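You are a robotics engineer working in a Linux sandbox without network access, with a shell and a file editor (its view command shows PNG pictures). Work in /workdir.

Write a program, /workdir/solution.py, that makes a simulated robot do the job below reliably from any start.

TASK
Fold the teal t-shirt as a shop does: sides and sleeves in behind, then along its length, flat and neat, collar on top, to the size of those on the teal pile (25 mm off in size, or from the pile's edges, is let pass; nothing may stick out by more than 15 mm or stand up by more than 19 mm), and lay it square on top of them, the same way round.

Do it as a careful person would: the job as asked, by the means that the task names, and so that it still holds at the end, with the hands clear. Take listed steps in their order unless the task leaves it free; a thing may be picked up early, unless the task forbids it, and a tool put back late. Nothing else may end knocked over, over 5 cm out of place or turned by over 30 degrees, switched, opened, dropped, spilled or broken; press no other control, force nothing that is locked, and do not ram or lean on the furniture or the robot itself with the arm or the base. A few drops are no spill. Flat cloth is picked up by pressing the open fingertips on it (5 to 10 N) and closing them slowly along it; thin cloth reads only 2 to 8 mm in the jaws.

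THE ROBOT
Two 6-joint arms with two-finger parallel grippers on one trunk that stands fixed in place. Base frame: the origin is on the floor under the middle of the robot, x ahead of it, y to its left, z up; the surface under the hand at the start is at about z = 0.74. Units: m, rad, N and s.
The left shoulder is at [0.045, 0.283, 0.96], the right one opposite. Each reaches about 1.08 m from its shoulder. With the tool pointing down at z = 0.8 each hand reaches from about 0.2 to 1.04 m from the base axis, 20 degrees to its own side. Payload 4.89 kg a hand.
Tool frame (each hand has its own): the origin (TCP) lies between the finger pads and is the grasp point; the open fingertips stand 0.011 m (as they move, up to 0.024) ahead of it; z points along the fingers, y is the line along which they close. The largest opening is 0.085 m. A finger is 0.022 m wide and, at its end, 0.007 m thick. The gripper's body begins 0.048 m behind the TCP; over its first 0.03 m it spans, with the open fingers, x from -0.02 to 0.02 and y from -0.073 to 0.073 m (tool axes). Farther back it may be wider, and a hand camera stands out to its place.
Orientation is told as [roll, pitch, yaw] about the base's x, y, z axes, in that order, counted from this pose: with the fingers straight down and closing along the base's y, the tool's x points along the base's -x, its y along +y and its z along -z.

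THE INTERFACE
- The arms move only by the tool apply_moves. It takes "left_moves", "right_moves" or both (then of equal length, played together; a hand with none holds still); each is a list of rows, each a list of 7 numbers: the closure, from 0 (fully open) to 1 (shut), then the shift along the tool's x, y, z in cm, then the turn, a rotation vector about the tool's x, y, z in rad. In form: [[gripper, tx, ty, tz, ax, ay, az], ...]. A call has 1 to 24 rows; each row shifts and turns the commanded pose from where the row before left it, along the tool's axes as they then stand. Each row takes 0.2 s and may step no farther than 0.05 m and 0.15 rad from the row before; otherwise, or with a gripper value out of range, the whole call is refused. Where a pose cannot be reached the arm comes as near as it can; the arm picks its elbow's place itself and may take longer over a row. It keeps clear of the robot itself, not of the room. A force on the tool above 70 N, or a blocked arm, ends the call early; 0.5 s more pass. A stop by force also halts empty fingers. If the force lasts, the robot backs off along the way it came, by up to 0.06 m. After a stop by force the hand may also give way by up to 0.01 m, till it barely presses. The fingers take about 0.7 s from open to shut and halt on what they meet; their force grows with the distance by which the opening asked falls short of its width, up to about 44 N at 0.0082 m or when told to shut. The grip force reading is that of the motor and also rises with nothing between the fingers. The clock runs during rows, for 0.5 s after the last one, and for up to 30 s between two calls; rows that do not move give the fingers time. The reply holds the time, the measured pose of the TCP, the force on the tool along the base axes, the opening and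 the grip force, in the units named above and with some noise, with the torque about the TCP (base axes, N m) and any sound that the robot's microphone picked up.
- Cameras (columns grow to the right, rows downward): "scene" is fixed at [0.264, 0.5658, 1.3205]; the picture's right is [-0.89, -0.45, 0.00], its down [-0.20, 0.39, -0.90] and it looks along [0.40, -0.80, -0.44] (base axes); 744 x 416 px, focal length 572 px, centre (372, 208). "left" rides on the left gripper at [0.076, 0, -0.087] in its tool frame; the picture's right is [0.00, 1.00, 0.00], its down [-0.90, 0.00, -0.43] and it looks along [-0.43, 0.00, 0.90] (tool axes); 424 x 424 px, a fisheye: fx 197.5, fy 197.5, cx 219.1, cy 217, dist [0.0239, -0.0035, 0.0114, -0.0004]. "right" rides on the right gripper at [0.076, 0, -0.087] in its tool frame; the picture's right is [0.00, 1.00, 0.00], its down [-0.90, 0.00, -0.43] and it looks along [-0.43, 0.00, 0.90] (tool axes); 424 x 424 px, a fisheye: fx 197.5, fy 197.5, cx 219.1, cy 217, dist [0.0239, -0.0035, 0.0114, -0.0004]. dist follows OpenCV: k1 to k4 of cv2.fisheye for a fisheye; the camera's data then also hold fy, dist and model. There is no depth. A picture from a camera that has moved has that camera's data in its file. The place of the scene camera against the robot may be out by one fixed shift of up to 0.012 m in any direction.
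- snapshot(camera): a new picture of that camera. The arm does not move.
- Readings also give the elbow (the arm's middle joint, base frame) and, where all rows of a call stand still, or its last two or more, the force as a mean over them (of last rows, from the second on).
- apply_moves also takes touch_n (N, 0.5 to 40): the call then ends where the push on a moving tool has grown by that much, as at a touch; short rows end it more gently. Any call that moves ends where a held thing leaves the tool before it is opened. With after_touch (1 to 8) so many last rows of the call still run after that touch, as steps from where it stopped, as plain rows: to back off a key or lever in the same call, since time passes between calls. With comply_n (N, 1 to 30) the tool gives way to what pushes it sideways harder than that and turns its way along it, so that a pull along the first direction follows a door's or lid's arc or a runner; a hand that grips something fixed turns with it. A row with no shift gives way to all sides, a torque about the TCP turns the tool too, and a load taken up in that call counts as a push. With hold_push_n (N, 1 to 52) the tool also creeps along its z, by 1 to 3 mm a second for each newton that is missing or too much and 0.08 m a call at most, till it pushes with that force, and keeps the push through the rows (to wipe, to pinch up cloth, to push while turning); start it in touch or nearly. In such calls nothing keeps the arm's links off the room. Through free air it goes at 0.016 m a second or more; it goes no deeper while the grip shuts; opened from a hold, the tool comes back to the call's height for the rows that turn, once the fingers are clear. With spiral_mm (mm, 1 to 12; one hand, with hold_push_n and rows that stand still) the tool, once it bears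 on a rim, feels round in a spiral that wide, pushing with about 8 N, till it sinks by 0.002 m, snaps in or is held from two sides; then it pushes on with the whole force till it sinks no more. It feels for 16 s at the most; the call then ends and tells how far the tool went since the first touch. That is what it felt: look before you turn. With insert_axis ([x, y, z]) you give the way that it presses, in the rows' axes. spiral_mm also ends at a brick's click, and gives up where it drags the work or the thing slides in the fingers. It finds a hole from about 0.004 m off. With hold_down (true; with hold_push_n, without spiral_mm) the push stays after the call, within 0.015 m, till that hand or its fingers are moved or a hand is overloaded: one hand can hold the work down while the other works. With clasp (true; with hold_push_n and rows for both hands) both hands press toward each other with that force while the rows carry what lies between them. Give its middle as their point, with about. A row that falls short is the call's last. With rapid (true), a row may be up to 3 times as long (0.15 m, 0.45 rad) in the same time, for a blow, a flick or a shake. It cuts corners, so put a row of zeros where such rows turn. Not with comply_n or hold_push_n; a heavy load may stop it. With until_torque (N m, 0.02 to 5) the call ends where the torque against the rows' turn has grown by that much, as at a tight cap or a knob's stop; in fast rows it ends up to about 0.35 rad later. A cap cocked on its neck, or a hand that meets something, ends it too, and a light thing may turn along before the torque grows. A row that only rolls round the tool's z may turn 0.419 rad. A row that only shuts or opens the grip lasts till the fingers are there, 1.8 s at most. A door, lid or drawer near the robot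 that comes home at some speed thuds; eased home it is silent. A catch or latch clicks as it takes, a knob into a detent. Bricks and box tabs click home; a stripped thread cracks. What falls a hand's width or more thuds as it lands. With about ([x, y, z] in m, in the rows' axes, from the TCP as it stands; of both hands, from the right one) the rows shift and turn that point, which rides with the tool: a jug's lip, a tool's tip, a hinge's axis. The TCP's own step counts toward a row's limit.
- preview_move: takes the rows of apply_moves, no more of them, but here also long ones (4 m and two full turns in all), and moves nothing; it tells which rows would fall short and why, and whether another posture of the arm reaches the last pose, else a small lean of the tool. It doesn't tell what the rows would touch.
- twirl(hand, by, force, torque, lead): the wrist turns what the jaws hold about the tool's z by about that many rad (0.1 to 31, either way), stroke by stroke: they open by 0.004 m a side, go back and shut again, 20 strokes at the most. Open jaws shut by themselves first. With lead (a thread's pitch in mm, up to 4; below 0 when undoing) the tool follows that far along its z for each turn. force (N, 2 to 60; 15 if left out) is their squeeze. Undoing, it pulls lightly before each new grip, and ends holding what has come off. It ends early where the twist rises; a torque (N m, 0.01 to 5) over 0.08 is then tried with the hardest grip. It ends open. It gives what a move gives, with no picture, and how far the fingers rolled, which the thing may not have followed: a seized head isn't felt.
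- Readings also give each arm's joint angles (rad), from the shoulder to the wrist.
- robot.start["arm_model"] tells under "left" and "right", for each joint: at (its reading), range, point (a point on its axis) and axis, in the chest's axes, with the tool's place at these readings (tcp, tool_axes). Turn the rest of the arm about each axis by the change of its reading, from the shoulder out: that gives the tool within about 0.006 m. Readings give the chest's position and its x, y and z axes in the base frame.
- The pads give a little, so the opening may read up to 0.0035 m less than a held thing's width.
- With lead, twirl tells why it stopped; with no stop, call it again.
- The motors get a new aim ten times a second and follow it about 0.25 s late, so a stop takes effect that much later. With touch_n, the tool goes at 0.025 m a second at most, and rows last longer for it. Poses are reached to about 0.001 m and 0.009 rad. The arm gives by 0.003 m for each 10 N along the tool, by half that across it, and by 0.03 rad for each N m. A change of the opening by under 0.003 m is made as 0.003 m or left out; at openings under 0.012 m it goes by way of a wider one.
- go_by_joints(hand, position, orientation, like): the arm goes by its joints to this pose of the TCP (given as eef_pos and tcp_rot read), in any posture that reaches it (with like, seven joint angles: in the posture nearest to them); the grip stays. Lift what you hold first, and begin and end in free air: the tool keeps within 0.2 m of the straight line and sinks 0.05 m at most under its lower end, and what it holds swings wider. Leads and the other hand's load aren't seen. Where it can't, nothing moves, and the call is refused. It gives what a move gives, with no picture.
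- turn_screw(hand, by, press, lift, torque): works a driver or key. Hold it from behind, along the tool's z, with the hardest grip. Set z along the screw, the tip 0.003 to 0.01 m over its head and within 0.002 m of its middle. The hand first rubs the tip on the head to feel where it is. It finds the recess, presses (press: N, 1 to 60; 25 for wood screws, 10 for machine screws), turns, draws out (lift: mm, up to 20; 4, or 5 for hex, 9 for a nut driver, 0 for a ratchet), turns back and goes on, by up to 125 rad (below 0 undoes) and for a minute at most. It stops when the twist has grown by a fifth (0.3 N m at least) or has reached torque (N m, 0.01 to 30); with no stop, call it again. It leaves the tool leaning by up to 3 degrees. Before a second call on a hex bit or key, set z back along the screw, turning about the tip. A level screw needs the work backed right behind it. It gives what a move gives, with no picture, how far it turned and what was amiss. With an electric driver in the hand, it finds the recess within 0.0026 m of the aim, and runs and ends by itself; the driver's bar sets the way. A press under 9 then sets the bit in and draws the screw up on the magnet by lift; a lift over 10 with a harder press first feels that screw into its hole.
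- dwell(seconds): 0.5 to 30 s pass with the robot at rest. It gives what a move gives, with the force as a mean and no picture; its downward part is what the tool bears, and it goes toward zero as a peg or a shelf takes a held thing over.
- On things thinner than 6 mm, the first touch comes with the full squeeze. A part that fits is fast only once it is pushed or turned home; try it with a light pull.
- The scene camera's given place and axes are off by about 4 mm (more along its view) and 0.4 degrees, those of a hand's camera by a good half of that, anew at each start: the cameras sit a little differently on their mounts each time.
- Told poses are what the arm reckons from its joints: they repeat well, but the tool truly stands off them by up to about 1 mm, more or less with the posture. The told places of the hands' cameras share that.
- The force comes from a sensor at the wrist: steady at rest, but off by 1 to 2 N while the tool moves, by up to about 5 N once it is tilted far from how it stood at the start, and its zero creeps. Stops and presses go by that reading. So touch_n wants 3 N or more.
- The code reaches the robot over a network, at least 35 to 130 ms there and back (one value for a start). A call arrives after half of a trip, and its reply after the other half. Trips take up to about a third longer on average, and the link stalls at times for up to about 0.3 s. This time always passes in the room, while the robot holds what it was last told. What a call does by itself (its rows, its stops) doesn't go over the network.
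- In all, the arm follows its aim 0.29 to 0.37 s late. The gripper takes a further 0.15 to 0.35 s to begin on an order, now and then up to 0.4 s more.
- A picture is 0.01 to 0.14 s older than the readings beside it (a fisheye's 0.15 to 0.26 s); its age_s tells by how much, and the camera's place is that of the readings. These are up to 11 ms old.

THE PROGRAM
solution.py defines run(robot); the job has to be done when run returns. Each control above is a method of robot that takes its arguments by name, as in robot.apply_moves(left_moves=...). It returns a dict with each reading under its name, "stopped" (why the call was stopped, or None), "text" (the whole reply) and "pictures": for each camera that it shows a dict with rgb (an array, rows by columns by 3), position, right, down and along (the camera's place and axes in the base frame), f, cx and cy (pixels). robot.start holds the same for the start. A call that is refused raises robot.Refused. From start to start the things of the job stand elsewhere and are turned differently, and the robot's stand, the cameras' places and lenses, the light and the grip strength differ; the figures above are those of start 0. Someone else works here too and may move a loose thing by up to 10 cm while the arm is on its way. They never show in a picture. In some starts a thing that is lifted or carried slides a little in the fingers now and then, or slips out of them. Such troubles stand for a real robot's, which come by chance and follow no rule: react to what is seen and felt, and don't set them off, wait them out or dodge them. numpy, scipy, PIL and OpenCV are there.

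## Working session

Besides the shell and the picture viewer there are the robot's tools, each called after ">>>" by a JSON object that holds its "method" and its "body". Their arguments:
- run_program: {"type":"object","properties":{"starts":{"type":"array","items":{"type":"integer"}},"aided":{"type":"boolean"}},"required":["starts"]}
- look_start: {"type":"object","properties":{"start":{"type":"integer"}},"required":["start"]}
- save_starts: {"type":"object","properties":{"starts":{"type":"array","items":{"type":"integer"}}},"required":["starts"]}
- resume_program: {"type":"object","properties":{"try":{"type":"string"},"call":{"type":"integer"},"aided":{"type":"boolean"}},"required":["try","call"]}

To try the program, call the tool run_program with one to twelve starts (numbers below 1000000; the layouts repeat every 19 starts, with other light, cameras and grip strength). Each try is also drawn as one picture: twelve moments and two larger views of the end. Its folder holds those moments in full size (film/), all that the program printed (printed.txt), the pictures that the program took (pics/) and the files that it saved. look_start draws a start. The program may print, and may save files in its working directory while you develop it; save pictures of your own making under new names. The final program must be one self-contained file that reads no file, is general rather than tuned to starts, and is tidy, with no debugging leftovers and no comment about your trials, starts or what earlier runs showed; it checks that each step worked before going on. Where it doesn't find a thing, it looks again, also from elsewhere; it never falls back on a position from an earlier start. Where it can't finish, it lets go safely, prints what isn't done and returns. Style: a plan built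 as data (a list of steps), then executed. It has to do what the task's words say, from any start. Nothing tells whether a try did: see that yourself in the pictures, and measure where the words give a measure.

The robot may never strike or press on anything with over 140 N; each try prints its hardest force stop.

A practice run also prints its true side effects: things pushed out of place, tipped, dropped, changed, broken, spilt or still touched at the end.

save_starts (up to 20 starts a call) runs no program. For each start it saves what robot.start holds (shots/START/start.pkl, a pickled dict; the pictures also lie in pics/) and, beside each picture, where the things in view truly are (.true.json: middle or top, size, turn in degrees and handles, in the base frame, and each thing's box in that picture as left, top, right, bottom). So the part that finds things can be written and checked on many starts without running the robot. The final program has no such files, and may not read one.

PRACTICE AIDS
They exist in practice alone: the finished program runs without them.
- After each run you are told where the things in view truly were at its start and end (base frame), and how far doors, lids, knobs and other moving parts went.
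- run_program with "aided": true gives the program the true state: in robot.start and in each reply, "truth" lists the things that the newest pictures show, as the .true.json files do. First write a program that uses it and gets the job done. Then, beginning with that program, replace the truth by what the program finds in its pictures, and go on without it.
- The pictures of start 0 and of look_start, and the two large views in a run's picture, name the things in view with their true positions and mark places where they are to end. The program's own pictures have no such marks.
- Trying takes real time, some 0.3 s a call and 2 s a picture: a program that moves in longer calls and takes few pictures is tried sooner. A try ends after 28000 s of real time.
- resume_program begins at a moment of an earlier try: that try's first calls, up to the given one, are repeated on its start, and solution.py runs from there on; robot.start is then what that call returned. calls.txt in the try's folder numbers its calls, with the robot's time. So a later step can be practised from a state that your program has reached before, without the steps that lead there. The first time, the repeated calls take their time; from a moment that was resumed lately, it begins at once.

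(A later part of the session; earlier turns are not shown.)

```bash
cd /workdir; head -420 fin/d_job.py
```

```text
# ---------------------------------------------------------------- the job

STRIP_WIDTH = 0.262
COLLAR_PART = 0.372
TRAY_ASIDE = Frame((0.5, -0.86), 0.0)
TRAY_NEAR = Frame((0.515, -0.06), 0.0)
BASKET_GRIP = (-0.05, -0.108)
BASKET_TURNED = Frame((1.018, -0.45), -np.pi / 2)
BASKET_ASIDE = Frame((1.018, -0.78), -np.pi / 2)
LEFT_AWAY = To((0.5, 0.4, 1.09), OPEN, 0.0)
RIGHT_AWAY = To((0.62, -0.5, 1.1), OPEN, 0.0)
OVER_TABLE = To((0.68, -0.2, 1.23), OPEN, 0.0, (0.15, 0.0), True)
OVER_STRIP = To((0.85, -0.22, 1.17), OPEN, 0.0)
OTHER_VIEWS = [To((0.62, y, 1.2), OPEN, 0.0) for y in (-0.45, -0.75, -0.1)]
MOST_FOLDS = 3


class Job:
    """The steps of the plan, and what they have seen so far."""

    def __init__(self, robot):
        self.rig = Rig(robot)
        self.left, self.right = (self.rig.arms[name] for name in HANDS)
        self.basket = self.basket_home = self.pile = self.pile_home = None
        self.cloth = self.frame = self.grips = self.packet = None
        self.toward_tip = np.pi / 2
        self.on_pile = False
        self.folds = 0

    @property
    def pile_top(self):
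        return PILE_TOP + 0.025 * self.on_pile

    @property
    def tray_is_aside(self):
        return self.pile.near(TRAY_ASIDE, 0.05, 0.2)

    @property
    def basket_is_aside(self):
        return self.basket.near(BASKET_ASIDE, 0.05, 0.25)

    # ------------------------------------------------------------ looking

    def search(self, find, what, first):
        """Looks from the first place and then from others till `find` gets something from the view."""
        for place in [first] + OTHER_VIEWS:
            leg = {"right": place} if self.rig.holds("left") else {"right": place, "left": LEFT_AWAY}
            found = find(self.rig.look("right", leg))
            if found:
                return found
        raise Setback(f"I cannot find the {what}")

    def see_pile(self):
        above = To(at(self.pile.origin + (0.1, 0.0), 1.12), OPEN, 0.0) if self.pile else OTHER_VIEWS[1]
        self.pile = self.search(lambda view: view.pile(self.pile, self.pile_top), "teal pile", above)

    def see_basket(self, place):
        angle = self.basket.angle if self.basket else 0.0
        self.basket = self.search(lambda view: view.basket(angle), "basket", place)

    def see_cloth(self, place=OVER_TABLE):
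        self.cloth = self.search(lambda view: view.shirt(self.pile), "shirt", place)
        return self.cloth

    def see_packet(self):
        views = [self.rig.look("right", {"left": LEFT_AWAY, "right": To(at(self.pile.xy(uv), 1.08), OPEN, 0.0)})
                 for uv in ((0.03, -0.08), (0.09, 0.0), (0.03, 0.08))]
        self.packet = Packet(views, self.pile)
        return self.packet

    def survey(self):
        self.see_basket(OTHER_VIEWS[0])
        self.see_pile()

    # ------------------------------------------------------------ tray and basket

    def push_tray(self, goal):
        """One push with both open fingertips on the tray's edge, as far toward the goal as they can steer it."""
        miss = self.pile.uv(goal.origin)
        axis = int(np.argmax(np.abs(miss)))
        forward = np.sign(miss[axis]) * self.pile.axes[axis]
        behind, beside, length = TRAY_SIZE[axis] / 2, TRAY_SIZE[1 - axis] / 2, abs(miss[axis])
        sideways = np.clip((goal.origin - self.pile.origin) @ left_of(forward), -0.3 * length, 0.3 * length)
        turn = np.clip(wrap(goal.angle - self.pile.angle), -1.5 * length, 1.5 * length)
        offset = np.clip(-(behind * sideways + 0.137 ** 2 * turn) / length, 0.06 - beside, beside - 0.06)
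        start = Frame(self.pile.origin, angle_of(forward))
        end = Frame(start.xy((length, sideways)), start.angle + turn)
        yaw = start.angle if abs(start.angle) < 2.3 else wrap(start.angle + np.pi)

        def hand(frame, back, z):
            tip, turned = at(frame.xy((-behind - back, offset)), z), yaw + frame.angle - start.angle
            lean = self.right.lean_for(tip, turned, 0.15 * np.cos(yaw - start.angle))
            return {"right": To(tip, OPEN, turned, lean * heading(turned), z < 0.84)}

        if self.pile_home is None:
            pile = self.rig.look("right", hand(start, 0.04, 0.92)).pile(self.pile, self.pile_top)
            if pile and not pile.near(self.pile, 0.025, 0.15):
                return
        self.rig.move(hand(start, 0.04, 0.92), hand(start, 0.04, self.pile_top + 0.01) | {"step": 0.07})
        if self.rig.play(hand(start, 0.04, TABLE + 0.004) | {"step": 0.02}, touch_n=6.0):
            self.rig.play(hand(start, 0.011, TABLE + 0.004), hand(end, 0.011, TABLE + 0.004) | {"step": 0.035})
            self.pile_home = self.pile_home or self.pile
            self.pile = Frame(end.origin, self.pile.angle + turn)
        back = at(-0.012 * heading(end.angle), 0.0)
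        self.rig.move({"right": self.right.shifted(back)}, {"right": self.right.shifted(back + 0.15 * UP)})

    def slide_tray(self, goal, tolerance):
        for _ in range(6):
            if np.all(np.abs(goal.uv(self.pile.origin)) < tolerance) and self.pile.near(goal, 1.0, 0.12):
                return
            self.push_tray(goal)
            self.see_pile()
        raise Setback("the tray would not slide to its place")

    def move_basket(self, *way):
        """Takes the basket by a wall and slides it through these frames."""
        def hand(frame, z, gap=None, step=0.09):
            return {"right": To(at(frame.xy(BASKET_GRIP), z), gap, frame.angle), "step": step}

        self.see_basket(hand(self.basket, 0.99, OPEN)["right"])
        self.rig.move(hand(self.basket, 0.92, 0.045), hand(self.basket, BASKET_TOP + 0.008))
        self.rig.move(hand(self.basket, BASKET_TOP - 0.015, step=0.02), touch_n=6.0)
        self.rig.move(hand(self.basket, 0.79), {"right": To(gap=0.0)})
        expect(self.rig.holds("right"), "the hand missed the basket's wall")
        self.basket_home = self.basket_home or self.basket
        legs = [hand(frame, 0.79) for frame in (self.basket, *way)]
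        self.basket = way[-1]
        self.rig.move(*legs, hand(self.basket, 0.786))
        self.rig.move({"right": To(gap=0.045)}, hand(self.basket, 0.9))
        self.see_basket(hand(self.basket, 0.99, OPEN)["right"])
        expect(self.basket.near(way[-1], 0.03, 0.2), "the basket is not where it should be")

    def clear_tray(self):
        self.slide_tray(TRAY_ASIDE, (0.013, 0.025))

    def clear_basket(self):
        if not self.basket_is_aside:
            self.move_basket(*([] if self.basket.near(BASKET_ASIDE, 0.2, 0.5) else [BASKET_TURNED]), BASKET_ASIDE)

    def fetch_tray(self):
        self.see_pile()
        nearest = self.cloth.points[:, 0].min() - TRAY_SIZE[0] / 2
        if self.tray_is_aside and self.pile.origin[0] > nearest - 0.012:
            self.slide_tray(Frame((nearest - 0.025, self.pile.origin[1]), 0.0), (0.012, 0.05))
        self.slide_tray(Frame(np.minimum(TRAY_NEAR.origin, (nearest - 0.02, 0.0)), 0.0), (0.04, 0.04))

    def return_tray(self):
        self.see_pile()
        self.slide_tray(self.pile_home, (0.02, 0.02))

    def return_basket(self):
        self.move_basket(*([BASKET_TURNED] if self.basket.near(BASKET_ASIDE, 0.2, 0.5) else []), self.basket_home)

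    # ------------------------------------------------------------ from the heap to the flat shirt

    def grab_from_basket(self):
        """Takes a handful from the top of the heap; tells whether the shirt was in the basket."""
        for z in (0.845, 0.815, 0.785):
            above = To(at(self.basket.xy((0.04, 0.0)), 1.03), OPEN, 0.0)
            view = self.rig.look("left", {"left": above, "right": RIGHT_AWAY})
            self.basket = view.basket(self.basket.angle) or self.basket
            inside = interior(view.teal(0.85) & covered_by(self.basket, BASKET_SIZE - 0.04))
            if not len(inside):
                return False
            point = inside[np.argmin(norm(inside - self.basket.xy((-0.043, 0.012))))]
            self.rig.move({"left": To(at(point, 0.95))}, {"left": To(at(point, z)), "step": 0.05},
                          {"left": To(gap=0.0)})
            if self.rig.holds("left"):
                return True
        raise Setback("the hand took no cloth from the basket")

    def grab_from_table(self):
        """Pinches the shirt where it was left: beside the pile, or else on it."""
        cloth = self.rig.look("right", {"right": OVER_TABLE, "left": LEFT_AWAY}).shirt(self.pile)
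        if cloth or not self.folds:
            inside = interior((cloth or self.see_cloth()).mask & covered_by(Frame((0.75, -0.3), 0.0), (0.7, 0.8)))
            expect(len(inside), "the shirt lies out of reach")
            point, floor = inside[np.argmin(norm(inside - (0.6, -0.05)))], TABLE
        else:
            point, floor = self.pile.xy((0.03, 0.0)), PILE_TOP
        self.rig.move({"right": RIGHT_AWAY, "left": To(at(point, 1.0))})
        self.rig.pinch({"left": (point, [self.left.level(point, (0.0, 1.0))])}, floor=floor, feel=True)

    def lift_shirt(self):
        """Hangs the shirt from the left hand, unless it lies on a table that is already clear."""
        if self.on_pile:
            self.see_pile()
            self.slide_tray(TRAY_NEAR, (0.08, 0.08))
        if not self.rig.holds("left"):
            if self.tray_is_aside and self.basket_is_aside:
                return
            if self.basket_is_aside or not self.grab_from_basket():
                self.grab_from_table()
        tip = self.left.tip
        self.on_pile = False
        self.rig.carry({"left": To(at(tip, max(tip[2], 1.08)))}, {"left": To((0.58, 0.0, 1.48), yaw=0.0)},
                       {"left": To((0.56, 0.1 if self.tray_is_aside else 0.45, 1.48))})

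    def pinch_corners(self, corners):
        self.rig.pinch({name: (point + 0.013 * inward, [self.rig.arms[name].level(point, inward)])
                        for name, (point, inward) in corners.items()}, feel=len(corners) == 1)

    def trail(self, holder, *legs):
        """Draws the hanging shirt over the table and takes its trailing tip with the other hand."""
        other = OTHER[holder]
        cloth = self.rig.look(other, *legs).shirt(self.pile)
        expect(cloth and self.rig.holds(holder), "the hand lost the shirt")
        hand = self.rig.arms[holder].tip[:2]
        self.pinch_corners({other: cloth.corner(lambda p: norm(p - hand) * ((p[:, 1] - hand[1]) * SIDE[other] > 0.05))})

    def take_tip(self):
        """Of a lying shirt, takes the sleeve from which it comes to lie face up, or else another tip each time."""
        if self.rig.holds("left"):
            self.trail("left", {"left": To((0.6, -0.3, 1.33)), "right": To((0.68, -0.65, 1.09), OPEN, 0.0)},
                       {"left": To((0.6, 0.15, 0.856)), "step": 0.09}, {"right": To((0.68, -0.3, 1.04))})
        else:
            way = heading(self.toward_tip)
            self.toward_tip += 2.4
            self.pinch_corners({"right": self.see_cloth().corner(lambda p: p @ way - (norm(p - self.right.base[:2]) > 1))})

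    def take_opposite_tip(self):
        tip = self.right.tip
        self.rig.move({"left": To(gap=OPEN), "right": To(at(tip, 0.78))})
        self.trail("right", {"left": To((0.55, 0.35, 1.04), OPEN, 0.0), "right": To(at(tip, 1.08), yaw=0.3)},
                   {"right": To((0.62, -0.08, 1.555))}, {"right": To(), "rows": 2},
                   {"right": To((0.6, -0.6, 1.03)), "step": 0.09}, {"left": To((0.68, -0.02, 1.04))})

    def hold_up(self, centre, z, width, ease):
        """Lifts the shirt with both hands and draws it taut between them."""
        bar = Bar(self.rig)
        bar.width, bar.twist = min(bar.width, width), dict.fromkeys(HANDS, 0.0)
        self.rig.carry({name: To(arm.tip + 0.1 * UP) for name, arm in self.rig.arms.items()},
                       bar.to(centre, z, step=0.13))
        bar.stretch(width + 0.13 - bar.width, ease)
        return bar

    def spread(self, width):
        bar = self.hold_up((0.62, -0.26), 1.34, width, 0.015)
        self.rig.carry(bar.to((0.955, -0.26), 1.32, step=0.13), bar.to((0.44, -0.26), 0.766, step=0.09))
        self.rig.let_go()

    def spread_by_tips(self):
        self.spread(0.62)

    def free_hem(self):
        """Spreads the shirt by its sleeves, which lays the hem free; while no sleeve shows, by one of its sides."""
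        for spreads_left in (4, 3, 2, 1, 0):
            self.grips = self.see_cloth().hem_corners()
            if self.grips:
                return
            expect(spreads_left, "the hem does not come free")
            self.pinch_corners(self.cloth.sleeve_tips() or self.cloth.side_ends(self.rig.arms))
            self.spread(0.58)

    def lay_flat(self):
        """Hangs the shirt by its hem in front of the table and draws it up over the edge, which smooths it."""
        self.pinch_corners(self.grips)
        bar = self.hold_up((0.6, -0.19), 1.42, 0.41, 0.02)
        self.rig.carry(*(bar.to((x, -0.19), z, step=step) for x, z, step in
                         ((0.34, 1.41, 0.1), (0.35, 1.08, 0.1), (0.6, 0.88, 0.07), (0.93, 0.78, 0.07), (1.025, 0.756, 0.05))))
        self.rig.let_go()

    def see_flat(self):
        lines = [HEM, FLANK, SHOULDER]
        frame, score = self.see_cloth().find(outline(lines, lines), np.pi, 0.4)
        face_up = self.cloth.shows_logo(frame)
        self.toward_tip = -1.85 if face_up else np.pi / 2
        expect(face_up, "the shirt does not lie face up")
        expect(score > 0.76, "the shirt does not lie flat")
        self.frame = self.cloth.edge(frame, (0.5, 0.5), np.arange(0.08, 0.35, 0.01))[0]

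    # ------------------------------------------------------------ folding

    def tuck_first_side(self):
        """Lifts the shirt along a fold, turns it collar to the left and draws it up over the table's edge, side under."""
        v_hem, v_shoulder = np.array([0.014, 0.024]) - STRIP_WIDTH / 2
        far = self.frame.xy((self.cloth.span(self.frame, 0, v_hem)[0] + 0.02, v_hem))
        near = self.frame.xy((self.cloth.span(self.frame, 0, v_shoulder)[1] - 0.016, v_shoulder))
        near[0] = max(near[0], TABLE_NEAR + 0.008)
        across = wrap(self.frame.angle - np.pi / 2)
        self.rig.pinch({"right": (far, [self.right.level(far, self.frame.axes[1])]),
                        "left": (near, [(across, -lean) for lean in (0.3, 0.45, 0.6, 0.75)])}, gap=0.045)
        bar, y = Bar(self.rig), -0.228
        self.rig.carry(bar.to(bar.centre, 0.79, bar.angle, keep=1.0, step=0.03),
                       bar.to((0.68, -0.12), 0.93, 1.42, keep=1.0), bar.to((0.66, -0.2), 1.1, 1.1, keep=1.0, step=0.07),
                       bar.to((0.6, -0.22), 1.25, 0.7, keep=0.5, step=0.07), bar.to((0.44, y), 1.28, 0.1, step=0.08),
                       *(bar.to((x, y), z, step=step) for x, z, step in
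                         ((0.345, 1.27, 0.08), (0.35, 1.04, 0.08), (0.6, 0.9, 0.07), (0.945, 0.79, 0.06), (0.985, 0.757, 0.02))))
        self.rig.let_go()

    def see_first_side(self):
        cloth = self.see_cloth(OVER_STRIP)
        along = Frame((0.0, cloth.centre[1]), np.pi / 2)
        self.frame, misfit = cloth.edge(along, (1.0, 0.0), np.arange(-0.28, 0.21, 0.02))
        self.toward_tip = 2.9
        expect(misfit < 0.025 and self.frame.near(Frame((0.995, cloth.centre[1]), np.pi / 2), 0.06, 0.15),
               "the first side is not folded straight")
        expect(self.frame.uv(cloth.points)[:, 1].min() > -0.014, "a part of the first side sticks out")

    def tuck_second_side(self):
        """Lifts the other fold over the first, so that the side hangs down, and lays it back on that side."""
        v = STRIP_WIDTH - 0.01
        hem, shoulder = self.cloth.span(self.frame, 0, v)
        angle = self.frame.angle - np.pi / 2
        self.rig.pinch({"left": (self.frame.xy((shoulder - 0.018, v)), [(angle - np.pi / 2, 0.0)]),
                        "right": (self.frame.xy((hem + 0.02, v)), [(angle + np.pi / 2, 0.0)])}, gap=0.045)
        bar = Bar(self.rig)
        line, width, legs = Frame(bar.centre, bar.angle), bar.width, []
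        for ahead, z, lean, taut, step in ((0.02, 0.78, 0.0, 0.01, 0.03), (0.19, 0.96, 0.0, 0.02, 0.05),
                                           (0.21, 0.98, 0.0, 0.02, 0.05), (0.19, 0.96, 0.0, 0.02, 0.05),
                                           (0.02, 0.785, 0.2, 0.02, 0.04), (-0.005, 0.757, 0.35, 0.008, 0.02)):
            bar.width = width + taut
            legs.append(bar.to(line.xy((ahead, 0.0)), z, line.angle, lean, step=step))
        self.rig.carry(*legs)
        self.rig.let_go()

    def see_strip(self):
        cloth = self.see_cloth(OVER_STRIP)
        offsets = np.arange(-0.26, 0.27, 0.02)
        self.frame = cloth.edge(Frame(cloth.centre, np.pi / 2), (0.5, 0.5), offsets)[0]
        widths = np.array([np.ptp(cloth.span(self.frame, 1, offset)) for offset in offsets])
        expect(np.all(np.abs(widths - STRIP_WIDTH) < 0.028), "the sides are not folded to the pile's width")

    def pinch_across(self):
        """Pinches the strip through both tucked sides, so that they stay in when it hangs."""
        u = self.frame.uv(self.cloth.points)[:, 0].max() - COLLAR_PART
        edges = np.array(self.cloth.span(self.frame, 1, u))
        for share in (1.0, 0.85):
            if self.rig.holds("left"):
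                self.rig.let_go()
            far, near = (self.frame.xy((u, v)) for v in edges + share * np.array([0.05, -0.065]))
            yaw = min(self.frame.angle + np.pi / 2, self.right.bearing(far) + 2.85)
            ways = [(way, self.left.lean_for(near, way, 0.45)) for way in (-0.15, -0.3, -0.45, -0.6, -0.75)]
            if share == 1.0:
                self.rig.move({"right": To(at(far, 0.98), 0.08, np.pi / 2)})
            self.rig.pinch({"right": (far, [(yaw, self.right.lean_for(far, yaw))]), "left": (near, ways)}, 0.08, 10.0)
            if all(self.rig.holds(name, 0.005) for name in HANDS):
                return

    def fold_onto_pile(self):
        """Lifts the strip across its length and lays it on the pile, with the lower part under the collar part."""
        self.pinch_across()
        self.folds += 1
        bar, pile = Bar(self.rig), self.pile
        bar.width += 0.005
        self.rig.carry(bar.to(bar.centre, 0.8, bar.angle, keep=1.0, step=0.03),
                       bar.to(bar.centre + (-0.01, 0.02), 1.0, bar.angle - 0.1, keep=1.0),
                       bar.to(bar.centre + (-0.01, 0.06), 1.15, bar.angle - 0.4, keep=1.0),
                       bar.to(pile.xy((0.336, -0.06)), 1.15, 0.55, keep=1.0, inward=0.05),
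                       *(bar.to(pile.xy((u, 0.0)), z, pile.angle, keep=1.0, inward=0.1, step=step) for u, z, step in
                         ((0.336, 1.15, 0.05), (0.181, 1.03, 0.04), (-0.084, 0.86, 0.04), (-0.146, PILE_TOP + 0.022, 0.025))))
        self.rig.let_go(at(-0.03 * pile.axes[0], 0.008))
        self.on_pile = True

    def judge(self, faults):
        """A fault means folding anew, as long as there are tries left."""
        expect(not faults or self.folds >= MOST_FOLDS, " and ".join(faults))
        if faults:
            print("Not done: the shirt lies on the pile, but", " and ".join(faults))

    def see_outline(self):
        self.judge(self.see_packet().outline_faults())

    def pat(self, places):
        """Presses the fingertips lightly on these places of the folded shirt, three to a call."""
        def hand(uv, height, step=0.13):
            return {"right": To(at(self.pile.xy(uv), PILE_TOP + height), 0.035, self.pile.angle - np.pi / 2), "step": step}

        self.rig.move(hand(places[0], 0.11))
        for first in range(0, len(places), 3):
            self.rig.move(*(leg for uv in places[first:first + 3] for leg in
                            (hand(uv, 0.062), hand(uv, 0.007, 0.03), hand(uv, 0.007) | {"rows": 2}, hand(uv, 0.062))))

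    def pat_flat(self):
        self.pat(self.see_packet().rim() + self.packet.bumps())
        for _ in range(2):
            if self.see_packet().rise < 0.011:
                return
            self.pat(self.packet.bumps())
        self.see_packet()

    def see_flatness(self):
        self.judge(["a part stands up"] if self.packet.rise > 0.0185 else [])

    # ------------------------------------------------------------ ending

    def let_go(self, keep_hanging=False):
        """Puts down what the hands hold and lifts them clear; a shirt that hangs from the left hand may be kept."""
        rig = self.rig
        hanging = next((name for name in HANDS if rig.holds(name) and rig.arms[name].tip[2] > 0.9), None)
        for name in HANDS:
            if name != hanging:
                tip = rig.arms[name].tip
                rig.play({name: To(gap=0.045)}, {name: To(at(tip, max(tip[2], 0.95))), "step": 0.05})
        if hanging:
            rig.play({"right": RIGHT_AWAY} if hanging == "left" else {"left": LEFT_AWAY})
        if hanging == "right" or hanging and not keep_hanging:
            x = 0.65 if self.tray_is_aside else 0.8
            rig.play({hanging: To((0.6, -0.15, 1.5), yaw=0.0)}, {hanging: To((x, -0.15, 1.35))},
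                     {hanging: To((x, -0.15, 0.83)), "step": 0.08})
            rig.play({hanging: To(gap=OPEN)}, {hanging: To((x, -0.15, 1.0))})

    def clear_hands(self):
        self.rig.move({"left": LEFT_AWAY, "right": OTHER_VIEWS[0]})


# ---------------------------------------------------------------- the plan

# When a step fails, the hands let go and the plan goes on from the step `back_to`; when it fails
# twice running, from the `back_to` of that one.
Step = namedtuple("Step", "what do back_to")

PLAN = [
    Step("find the basket and the pile", Job.survey, Job.survey),
    Step("slide the tray aside", Job.clear_tray, Job.survey),
    Step("lift the shirt", Job.lift_shirt, Job.survey),
    Step("keep the tray aside", Job.clear_tray, Job.lift_shirt),
    Step("slide the basket aside", Job.clear_basket, Job.lift_shirt),
    Step("take a tip of the shirt", Job.take_tip, Job.lift_shirt),
    Step("take the opposite tip", Job.take_opposite_tip, Job.lift_shirt),
```

```bash
cd /workdir; tail -n +421 fin/d_job.py; cat fin/dev.py fin/x1.py
```

```text
    Step("spread the shirt by these tips", Job.spread_by_tips, Job.lift_shirt),
    Step("spread it till its hem lies free", Job.free_hem, Job.lift_shirt),
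    Step("lay the shirt flat", Job.lay_flat, Job.free_hem),
    Step("make sure that it lies flat and face up", Job.see_flat, Job.lift_shirt),
    Step("fold the first side and sleeve in behind", Job.tuck_first_side, Job.see_flat),
    Step("make sure of the first side", Job.see_first_side, Job.lift_shirt),
    Step("fold the second side and sleeve in behind", Job.tuck_second_side, Job.see_first_side),
    Step("make sure of the width", Job.see_strip, Job.lift_shirt),
    Step("bring the pile near", Job.fetch_tray, Job.see_strip),
    Step("fold the shirt along its length onto the pile", Job.fold_onto_pile, Job.see_strip),
    Step("make sure that it lies neat and square on the pile", Job.see_outline, Job.lift_shirt),
    Step("put the tray back", Job.return_tray, Job.return_tray),
    Step("pat the folded shirt flat", Job.pat_flat, Job.pat_flat),
    Step("make sure that nothing stands up", Job.see_flatness, Job.lift_shirt),
    Step("put the basket back", Job.return_basket, Job.return_basket),
    Step("take the hands clear", Job.clear_hands, Job.clear_hands),
]
MOST_SETBACKS = 12


def run(robot):
    job = Job(robot)
    order = [step.do for step in PLAN]
    index, failed = 0, []
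    while index < len(PLAN):
        step = PLAN[index]
        try:
            step.do(job)
            index += 1
        except (Setback, robot.Refused) as trouble:
            print(f"Could not {step.what}: {trouble}.")
            failed.append(step)
            job.let_go(keep_hanging=len(failed) <= MOST_SETBACKS)
            if len(failed) > MOST_SETBACKS:
                print("Not done:", "; ".join(step.what for step in PLAN[index:]))
                return
            back_to = PLAN[order.index(step.back_to)].back_to if failed[-2:] == [step, step] else step.back_to
            index = order.index(Job.lift_shirt if job.rig.holds("left") else back_to)

# ================================================================ development only
import pickle, time, traceback
T0 = time.time(); DEV = dict(tag='', limit=340)
def log(*a):
    with open('log.txt', 'a') as f: print('[%d]' % (time.time() - T0), *a, file=f)
def rnd(v): return [round(float(x), 3) for x in v]
class Abort(Exception): pass
_play = Rig.play
def play(self, *legs, **options):
    t0 = self.reading['time_s']; ok = _play(self, *legs, **options); r = self.reading
    log('%5.1f dt %.1f' % (r['time_s'], r['time_s'] - t0), *[(h[0], rnd(self.arms[h].tip), r[h + '_force'], r[h + '_finger_gap']) for h in HANDS if any(h in l for l in legs)],
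        '' if ok else 'NOT ARRIVED ' + str([l[:150] for l in r['text'].split('\n') if 'reach' in l or 'stopped' in l]))
    return ok
Rig.play = play
_look = Rig.look
def look(self, name, *legs):
    v = _look(self, name, *legs); r = DEV['snap']; T = {}
    for x in r.get('truth', []):
        if x['name'] not in T or x.get('top_z', 0) > T[x['name']].get('top_z', 0): T[x['name']] = x
    t = T.get('teal t-shirt', {})
    with open('shots.pkl', 'ab') as f: pickle.dump((DEV['tag'], v.picture, T, {h: (a.pos, a.gap) for h, a in self.arms.items()}), f)
    log('  SNAP', DEV['tag'], name, t.get('own_corners'), t.get('neck'), t.get('top_z')); DEV['truth'] = T
    return v
Rig.look = look
_reaches = Rig.reaches
def reaches(self, *legs):
    ok = _reaches(self, *legs)
    if not ok: log('  preview refused')
    return ok
Rig.reaches = reaches
_find = Cloth.find
def find(self, *a, **k):
    f, s = _find(self, *a, **k); log('  fit %.2f' % s, rnd(f.origin), round(f.angle, 2)); return f, s
Cloth.find = find
_edge = Cloth.edge
def edge(self, *a, **k):
    f, s = _edge(self, *a, **k); log('  edge misfit %.3f' % s, rnd(f.origin), round(f.angle, 3)); return f, s
Cloth.edge = edge
_relief = relief
def relief(views, pile):
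    uv, h = _relief(views, pile); log('  relief', rnd(np.percentile(h, [50, 95, 99.7]))); return uv, h
def stereo(job, tag, x, y, z):
    keep = DEV['tag']; DEV['tag'] = 'st_' + tag
    for dx, dy in ((-0.03, -0.08), (0.03, 0), (-0.03, 0.08)): job.rig.look('right', dict(right=To((x + dx, y + dy, z), OPEN, 0.), left=LEFT_AWAY))
    DEV['tag'] = keep
def fr(f): return f and rnd([*f.origin, f.angle])
AFTER = {}
def wrapped(step):
    def do(job):
        DEV['tag'] = step.do.__name__; log('STEP', DEV['tag'], job.rig.reading['time_s'])
        if job.rig.reading['time_s'] - DEV['t0'] > DEV['limit']: raise Abort
        try: step.do(job)
        except Setback as e: log('SETBACK', e); raise
        finally:
            if 'tray' in DEV['tag'] or 'basket' in DEV['tag'] or 'outline' in DEV['tag']:
                log('  seen pile', fr(job.pile), 'basket', fr(job.basket), 'truth', [(k[:6], x['centre'], x.get('yaw')) for k, x in DEV.get('truth', {}).items() if k in ('uniform tray', 'folded teal t-shirt', 'laundry basket')])
            if DEV['tag'] == 'see_strip':
                try: log('  widths', rnd([np.ptp(job.cloth.span(job.frame, 1, o)) for o in np.arange(-0.26, 0.27, 0.04)]))
                except Exception: pass
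        AFTER.get(step.do.__name__, lambda job: None)(job)
    do.__name__ = step.do.__name__
    return do
_run = run
def run(robot):
    global PLAN, MOST_SETBACKS
    MOST_SETBACKS = 4; DEV['t0'] = robot.start['time_s']
    bx = [t['centre'] for t in robot.start.get('truth', []) if t['name'] == 'laundry basket']
    key = tuple(round(v * 100) for v in robot.start['left_eef_pos'][:2] + robot.start['right_eef_pos'][:2])
    configure(robot, key)
    class Proxy:
        def __getattr__(s, n): return getattr(real, n)
        def snapshot(s, **k): DEV['snap'] = real.snapshot(**k); return DEV['snap']
    real = robot; robot = Proxy()
    table = {s.do: wrapped(s) for s in PLAN}
    PLAN = [Step(s.what, table[s.do], table.get(s.back_to, table[s.do])) for s in PLAN]
    try: _run(robot)
    except Abort: log('ABORT'); print('aborted')
    except Exception: log(traceback.format_exc()); print(traceback.format_exc()[-400:])
STARTS = [(63,22,57,-22),(54,25,57,-33),(56,21,58,-31),(61,29,51,-23),(54,14,66,-36),(54,14,63,-36),(53,17,51,-23),(59,15,65,-28),(54,16,69,-41),(53,17,51,-23),(58,23,63,-32),(62,19,68,-39),(56,25,52,-21),(54,15,53,-19),(58,14,61,-35),(61,18,66,-38),(57,19,61,-21),(62,30,63,-34),(60,28,59,-23)]
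def which(key): return int(np.argmin(norm(np.array(STARTS) - key)))
def configure(robot, key):
    global MOST_SETBACKS
    k = which(key); rng = np.random.default_rng(k + 100); log('variant', k)
    DEV['limit'] = 480
    if k in (16, 9, 7): return
    MOST_SETBACKS = 20; DEV['limit'] = 310
    def drop(job):
        job.rig.move({'left': To((0.6, -0.1, 1.4), yaw=0.), 'right': RIGHT_AWAY}, {'left': To((rng.uniform(0.6, 0.7), rng.uniform(-0.25, -0.1), rng.uniform(1.1, 1.3)))}, {'left': To(gap=OPEN)}, {'left': To(), 'rows': 3})
    def scramble(job):
        log('TRIAL OK')
        if job.rig.reading['time_s'] > 260: raise Abort
        P = interior(job.cloth.mask); P = P[(P[:, 1] > -0.35) & (P[:, 0] < 0.75) & (P[:, 0] > 0.43)]; p = P[rng.integers(len(P))]
        job.rig.move({'right': RIGHT_AWAY, 'left': To(at(p, 1.0))}); job.rig.pinch({'left': (p, [job.left.level(p, (0., 1.))])})
        job.rig.move({'left': To(at(p, 1.1))}); drop(job); raise Setback('forced')
    def first(job):
        if job.rig.holds('left'): drop(job)
    AFTER['clear_basket'] = first; AFTER['free_hem'] = scramble
```

```bash
cd /workdir; cat t7.py; cat t9.py; cat t5.py; ls runs; ls runs/031* | head -40; nproc
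```

```text
"""t7.py RUNS : outline of the packet in the true pile frame, first and last stereo"""
import sys,glob; sys.path.insert(0,'tmp'); from w import *; import vis as V
ims=[]
for d in sorted(sum((glob.glob(f'runs/{r}_start*') for r in sys.argv[1].split(',')),[])):
    L=load(d); tags=list(dict.fromkeys(t for t,_,_,_ in L if t.startswith('st_') and 'strip' not in t or t in('see_result','see_outline')))
    for tag in ([tags[0]] if len(sys.argv)<3 else [t for t in tags if t in sys.argv[2].split(',')]) if tags else []:
        S=[(p,T) for t,p,T,_ in L if t==tag][:3]; i0=[i for i,x in enumerate(L) if x[0]==tag][0]
        P=[T['folded teal t-shirt'] for _,_,T,_ in L[:i0+3] if 'folded teal t-shirt' in T and T['folded teal t-shirt']['centre'][2]>0.76][-1]
        pile=V.Frame(P['centre'],np.radians(P['yaw']+90)); res=0.001
        uv=np.stack(np.mgrid[0.215:-0.215:-res,0.18:-0.18:-res],-1); xy=pile.xy(uv)
        c=V.View(S[1][0]).sample(np.dstack([xy,np.full(xy.shape[:2],V.PILE_TOP+0.014)])); m=V.is_teal(c)
        cs=max(cv2.findContours(m.astype('u1'),cv2.RETR_EXTERNAL,cv2.CHAIN_APPROX_NONE)[0],key=cv2.contourArea); m=cv2.drawContours(np.zeros(m.shape,'u1'),[cs],0,1,-1)>0
        rows=[int((0.215-u)/res) for u in np.arange(-0.16,0.141,0.02)]
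        l=np.array([180-np.flatnonzero(m[r])[0]-143 for r in rows]); r_=np.array([np.flatnonzero(m[r])[-1]-180-143 for r in rows])
        print(d[5:],tag,'L',' '.join('%3d'%x for x in l),'| +%d'%(l.max()-np.median(l)));print(' '*len(d[5:]+tag),' R',' '.join('%3d'%x for x in r_),'| +%d'%(r_.max()-np.median(r_)))
        mu=np.median(c[m],0); o=np.clip((c-mu)*2.2+mu*150/mu[1],0,255).astype('u1'); cv2.rectangle(o,(180-143,215-186),(180+143,215+186),(255,0,0),1)
        ims.append(lab(o,d[5:].replace('_start','/')+' '+tag))
tile(ims,6)
import sys,glob; sys.path.insert(0,'tmp'); from w import *; import vis as V
for d in sorted(sum((glob.glob(f'runs/{r}_start*') for r in sys.argv[1].split(',')),[])):
    o='%-12s'%d[5:]
    for tag in ('see_first_side','see_strip'):
        S=get(d[5:],tag)
        if not S: continue
        c=V.View(S[0][0]).shirt(V.Frame((0.5,-0.86),0.)); al=V.Frame((0.0,c.centre[1]),np.pi/2)
        for w,sg in (((1.,0.),-1),((0.,1.),1))[:1+(tag=='see_strip')]:
            f,mis=c.edge(al,w,np.arange(-0.28,0.21,0.02)); uv=f.uv(c.points); e=sg*uv[:,1]
            o+=' | %s mis %2.0f hem %2.0f sh %2.0f'%(tag[4:9],1000*mis,1000*e[uv[:,0]<0].max(),1000*e[uv[:,0]>0].max())
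    print(o)
"""t5.py RUNS : Packet verdicts on recorded triples"""
import sys,glob,time; sys.path.insert(0,'tmp'); from w import *; import vis as V
for d in sorted(sum((glob.glob(f'runs/{r}_start*') for r in sys.argv[1].split(',')),[])):
    A=load(d); i0=[i for i,x in enumerate(A) if x[0] in('see_result','see_outline','st_done')]
    if len(i0)<3: continue
    i0=[i for i in i0 if A[i][0]==A[i0[-1]][0]][:3]; S=[A[i] for i in i0]
    L=[(p,T) for t,p,T,_ in A[:i0[0]] if t=='fetch_tray']
    P=L[-1][1]['folded teal t-shirt']; pile=V.View(L[-1][0]).pile(V.Frame(P['centre'],0.),V.PILE_TOP)
    k=V.Packet([V.View(s[1]) for s in S],pile); r=lambda a:(1000*np.ravel(a)).round().astype(int)
    beyond=np.array([-k.outer.min(0),k.outer.max(0)])-V.PILE_SIZE/2; short=V.PILE_SIZE/2-np.percentile(k.uv[k.heights>k.level-0.013],(1,99),axis=0)*[[-1.],[1.]]-[(0.013,0.013),(0.04,0.013)]
    print(d[5:],'err',r(pile.origin-P['centre'][:2]),'beyond',r(beyond),'short',r(short),'lvl',r(k.level),'rise',r(k.rise),r(k.low),r(k.high),len(k.bumps()),k.outline_faults())
002_start0
003_start0
004_start1
004_start10
004_start11
004_start12
004_start2
004_start3
004_start4
004_start5
004_start6
004_start7
004_start8
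004_start9
005_start1
005_start6
006_start0
006_start1
006_start2
006_start3
006_start4
006_start5
007_start0
007_start1
007_start2
007_start3
007_start4
007_start5
008_start2
009_start1
010_start0
010_start1
010_start2
010_start3
010_start4
010_start5
011_start2
012_start2
013_start2
014_start2
015_start2
016_start0
017_start2
018_start2
019_start2
020_start2
021_start0
022_start0
022_start1
022_start2
022_start3
022_start4
022_start5
023_start0
023_start1
023_start2
023_start3
023_start4
023_start5
024_start0
025_start0
026_start0
026_start1
026_start2
026_start3
026_start4
026_start5
027_start26
028_start26
029_start26
029_start27
029_start29
029_start30
029_start31
029_start34
030_start13
030_start14
030_start16
030_start17
030_start18
030_start6
031_start0
031_start1
031_start16
031_start2
031_start3
031_start9
runs/031_start0:
calls.txt
film
film.png
log.txt
pics
printed.txt
shots.pkl
solution.py

runs/031_start1:
calls.txt
film
film.png
log.txt
pics
printed.txt
shots.pkl
solution.py

runs/031_start16:
calls.txt
film
film.png
log.txt
pics
printed.txt
shots.pkl
solution.py

runs/031_start2:
calls.txt
film
film.png
log.txt
pics
printed.txt
shots.pkl
solution.py

2
```

```bash
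cd /workdir; ./mk; python3 t7.py 029 030 031 2>&1 | tail -50
```

```text
Traceback (most recent call last):
  File "/workdir/t7.py", line 18, in <module>
    tile(ims,6)
    ~~~~^^^^^^^
  File "/workdir/show.py", line 4, in tile
    H=max(i.shape[0] for i in ims); W=max(i.shape[1] for i in ims)
ValueError: max() iterable argument is empty
```

```bash
cd /workdir; python3 t7.py 029,030,031 2>&1 | tail -50; python3 t9.py 029,030,031; python3 t5.py 029,030,031; cat runs/031_start16/printed.txt | cut -c1-400 | tail -30; ls runs/031_start16/pics | head; cat w.py
```

```text
029_start26 see_result L -19 -18 -15 -14 -14 -15 -15 -15 -15 -14 -13 -13 -12 -12 -12 -12 | +2
                       R   4  -1   2   5   6   7   8   8   9   9   9  10  10   7   6   2 | +3
029_start27 see_result L -16 -17 -16 -16 -13 -12  -9  -9  -9  -9  -9  -9  -9 -14 -14 -14 | +3
                       R  -5  -3  -3  -2   1   3   3   4   6   7  10  12  13  13   9   8 | +8
029_start29 see_result L -19 -18 -16 -14 -13 -13 -13 -13 -12 -10  -7  -6  -4  -1   0  -1 | +12
                       R -16  -5  -5  -4  -4  -4  -4  -3  -3  -3  -2  -2  -2  -1  -1  -3 | +2
029_start30 see_result L -14 -10 -11 -10  -7  -7  -5  -6  -6  -4  -2  -3   0   0   0   0 | +5
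                       R   1   1   2   3   3   2   4   4   4   6   7   9  10   5   0 -10 | +6
029_start31 see_result L -14 -14 -14 -14 -15 -16 -15 -14 -13 -10 -10 -11 -10 -11 -13 -17 | +4
                       R  -2  -1   4   8   9  11  13  16  18  21  24  27  27  25  22  19 | +10
029_start34 see_result L -24 -19 -16 -16 -14 -13 -12 -10  -9  -7  -4  -2  -2  -5  -7  -8 | +7
                       R   8   7   9  11  11  11  11  11  11  13  15  16  18  17  13  10 | +7
030_start13 see_result L  -6  -8 -10 -10 -10 -10 -11 -11 -11 -11 -10  -9  -8  -7  -8 -10 | +4
                       R  -8 -10  -8  -6  -5  -5  -4  -4  -3  -2  -2  -2  -2  -3  -3  -2 | +1
030_start14 see_result L   0  -2  -3  -3  -3  -3  -3  -2  -2  -1   0   2   4   3   1  -3 | +6
                       R -11  -9  -6  -6  -6  -5  -4  -3   0   1   4   8  10  11   7   1 | +12
030_start16 see_result L  -6  -5  -5  -4  -3  -2   0   1   1   2   3   4   5   6   6   5 | +5
                       R -10 -10  -6  -6  -6  -5  -6  -4  -4  -4  -3   6  13   9  15   4 | +19
030_start17 see_result L -15 -12 -12 -12 -11 -10  -9  -7  -7  -5  -4  -2  -1   3   0   3 | +10
                       R  -1   0   0   0  -1   0   0   0   0  -1  -1  -2   2   4   2  -4 | +4
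030_start18 see_result L  -6  -6  -7  -7  -7  -7  -7  -6  -5  -4  -3  -1  -1   0  -1  -4 | +5
                       R -13 -11 -11 -12  -9  -7  -4  -4  -4  -3   0   2   2   1   2   2 | +6
030_start6 see_result L -18 -13 -15 -15 -14 -15 -15 -15 -15 -15 -14 -14 -15 -15 -16 -18 | +2
                      R  -7  -9  -9  -9  -7  -6  -3  -2  -1   1   2   3   4   4   6   8 | +9
031_start16 see_outline L -18 -11  -9  -5  -2   0   2   5  10  14  14  12  12  10  11   8 | +7
                        R -10 -10 -11  -9  -8  -4  -3  -2  -4  -7  -3  -2  -1  -1  -1  -1 | +2
029_start26  | first mis  6 hem  3 sh  2 | strip mis 10 hem  3 sh  1 | strip mis  8 hem  4 sh  7
029_start27  | first mis  6 hem  4 sh  3 | strip mis  8 hem  4 sh  3 | strip mis  9 hem  3 sh 10
029_start29  | first mis  7 hem  3 sh  2 | strip mis  7 hem  3 sh  2 | strip mis  6 hem  5 sh  8
029_start30  | first mis  5 hem  2 sh  2 | strip mis  8 hem  4 sh  4 | strip mis  4 hem  2 sh  4
029_start31  | first mis  4 hem  2 sh  1 | strip mis  5 hem  3 sh  2 | strip mis  5 hem  2 sh  3
029_start34  | first mis  7 hem  3 sh  4 | strip mis 11 hem  4 sh  5 | strip mis  3 hem  2 sh  4
030_start13  | first mis  2 hem  1 sh  8 | strip mis  4 hem  1 sh  1 | strip mis  4 hem  4 sh  5
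030_start14  | first mis  6 hem  2 sh  5 | strip mis  5 hem  2 sh  1 | strip mis  4 hem  2 sh  6
030_start16  | first mis 10 hem  5 sh 19 | strip mis 10 hem  5 sh 12 | strip mis  2 hem  1 sh  3
030_start17  | first mis  5 hem  3 sh  2 | strip mis  4 hem  2 sh  1 | strip mis  6 hem  5 sh  2
030_start18  | first mis  4 hem  3 sh  5 | strip mis  6 hem  3 sh  2 | strip mis  6 hem  4 sh  7
030_start6   | first mis  4 hem  3 sh  5 | strip mis  5 hem  3 sh  2 | strip mis  7 hem  2 sh  6
031_start0  
031_start1  
031_start16  | first mis  3 hem  2 sh 14 | strip mis  8 hem  3 sh  3 | strip mis 12 hem  9 sh 13
031_start2  
031_start3  
031_start9  
029_start26 err [ 0 -5] beyond [-9  4  9 -8] short [  4  -4 -12   2] lvl [21] rise [12] [-147 -130] [141 123] 9 []
029_start27 err [ 2 -5] beyond [-6  7 10 -5] short [  4  -4 -21   6] lvl [27] rise [15] [-146 -129] [145 120] 9 []
029_start29 err [ 5 -4] beyond [-8 -6  8  2] short [ 7 -1 -9 -3] lvl [16] rise [12] [-144 -126] [138 129] 9 []
029_start30 err [ 1 -3] beyond [-7  6  7  2] short [ 7 -4 -6 -4] lvl [24] rise [15] [-145 -130] [137 129] 9 []
029_start31 err [ 3 -6] beyond [ 1 20 -5 -6] short [  3 -14  -4   7] lvl [30] rise [12] [-148 -140] [125 120] 9 []
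029_start34 err [ 0 -5] beyond [-1 13  3  2] short [ -3 -10 -15  -2] lvl [18] rise [12] [-152 -136] [137 127] 9 []
030_start13 err [ 0 -2] beyond [ 2 -4  2 -4] short [-1  2 -9  1] lvl [22] rise [13] [-151 -123] [142 126] 9 []
030_start14 err [ 2 -2] beyond [2 8 0 4] short [-1  0 -7 -4] lvl [27] rise [12] [-150 -125] [132 129] 9 []
030_start16 err [ 3 -2] beyond [-4 13  2  7] short [  3   0  -4 -10] lvl [24] rise [16] [-146 -124] [138 135] 9 ['a part sticks out']
030_start17 err [-2 -4] beyond [1 2 0 4] short [  1   2 -12  -4] lvl [24] rise [12] [-150 -124] [132 128] 9 []
030_start18 err [ 3 -1] beyond [-2  3  4 -1] short [  3   0 -10   3] lvl [27] rise [9] [-147 -125] [137 124] 9 []
030_start6 err [ 5 -5] beyond [-7  2 -1 -7] short [  3   2 -10   4] lvl [19] rise [18] [-147 -123] [137 122] 9 []
031_start16 err [ 3 -3] beyond [ 0 -3  6 15] short [  1   5  -8 -14] lvl [24] rise [18] [-148 -120] [144 139] 9 []
000_left.json
000_left.png
000_right.json
000_right.png
000_scene.json
000_scene.png
002_right.json
002_right.png
004_right.json
004_right.png
import sys; from v import *
# w.py out-spec: RUN_startK:tag ... [x0 x1 y0 y1 res]
def get(d,tag,scene=False): return [(p,T) for t,p,T,_ in load('runs/'+d) if t==tag and (p['rgb'].shape[1]!=424)==scene]
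def view(d,tag,box=(0.33,1.2,-0.5,0.2),res=0.0015,z=0.748):
    out=[]
    for p,T in get(d,tag):
        o=ortho(p,z,*box,res); o=lab(o,d[-7:].replace('tart','')+' '+tag); t=T.get('teal t-shirt')
        if t:
            cv2.putText(o,'top %.3f'%t['top_z'],(4,34),0,0.5,(255,0,0),1)
            for k,q in enumerate(t['own_corners']+[t['neck']]): cv2.putText(o,'hHsSn'[k],(int((box[3]-q[1])/res)-4,int((box[1]-q[0])/res)+4),0,0.45,(255,255,0) if k<2 else (255,0,255),1)
        out.append(o)
    return out
def height(pics,box,res=0.002,zs=np.arange(0.734,0.85,0.002)):
    C=[]
    for z in zs:
        G=[]
        for p in pics:
            g=ortho(p,z,*box,res).astype('f4').mean(2); g=cv2.GaussianBlur(g,(0,0),0.6)-cv2.GaussianBlur(g,(0,0),2.5); G.append(g/np.sqrt(cv2.GaussianBlur(g*g,(0,0),2.5)+0.3))
        C.append(cv2.GaussianBlur(sum(G[i]*G[j] for i in range(len(G)) for j in range(i)),(0,0),3.5))
    C=np.array(C); H=zs[C.argmax(0)].astype('f4'); return cv2.medianBlur(H,5)
def hview(d,tag,box=(0.33,1.2,-0.4,0.14),res=0.0015,z0=0.74):
    S=get(d,'st_'+tag); pics=[p for p,_ in S]; H=height(pics,box,res); o=ortho(pics[1],z0+0.012,*box,res); f=o.astype(int); m=(f[...,0]<0.8*f[...,1])
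    m=cv2.morphologyEx(m.astype('u1'),cv2.MORPH_CLOSE,np.ones((15,15)))>0
    c=cv2.applyColorMap(np.clip((H-z0)/0.05*255,0,255).astype('u1'),cv2.COLORMAP_JET)[:,:,::-1]*m[...,None]
    c=lab(c,'0-50mm med %.0f p95 %.0f'%tuple(1000*(np.percentile(H[m],[50,95])-z0)))
    return [lab(o,tag+' top %.3f'%S[1][1]['teal t-shirt']['top_z']),c]
```

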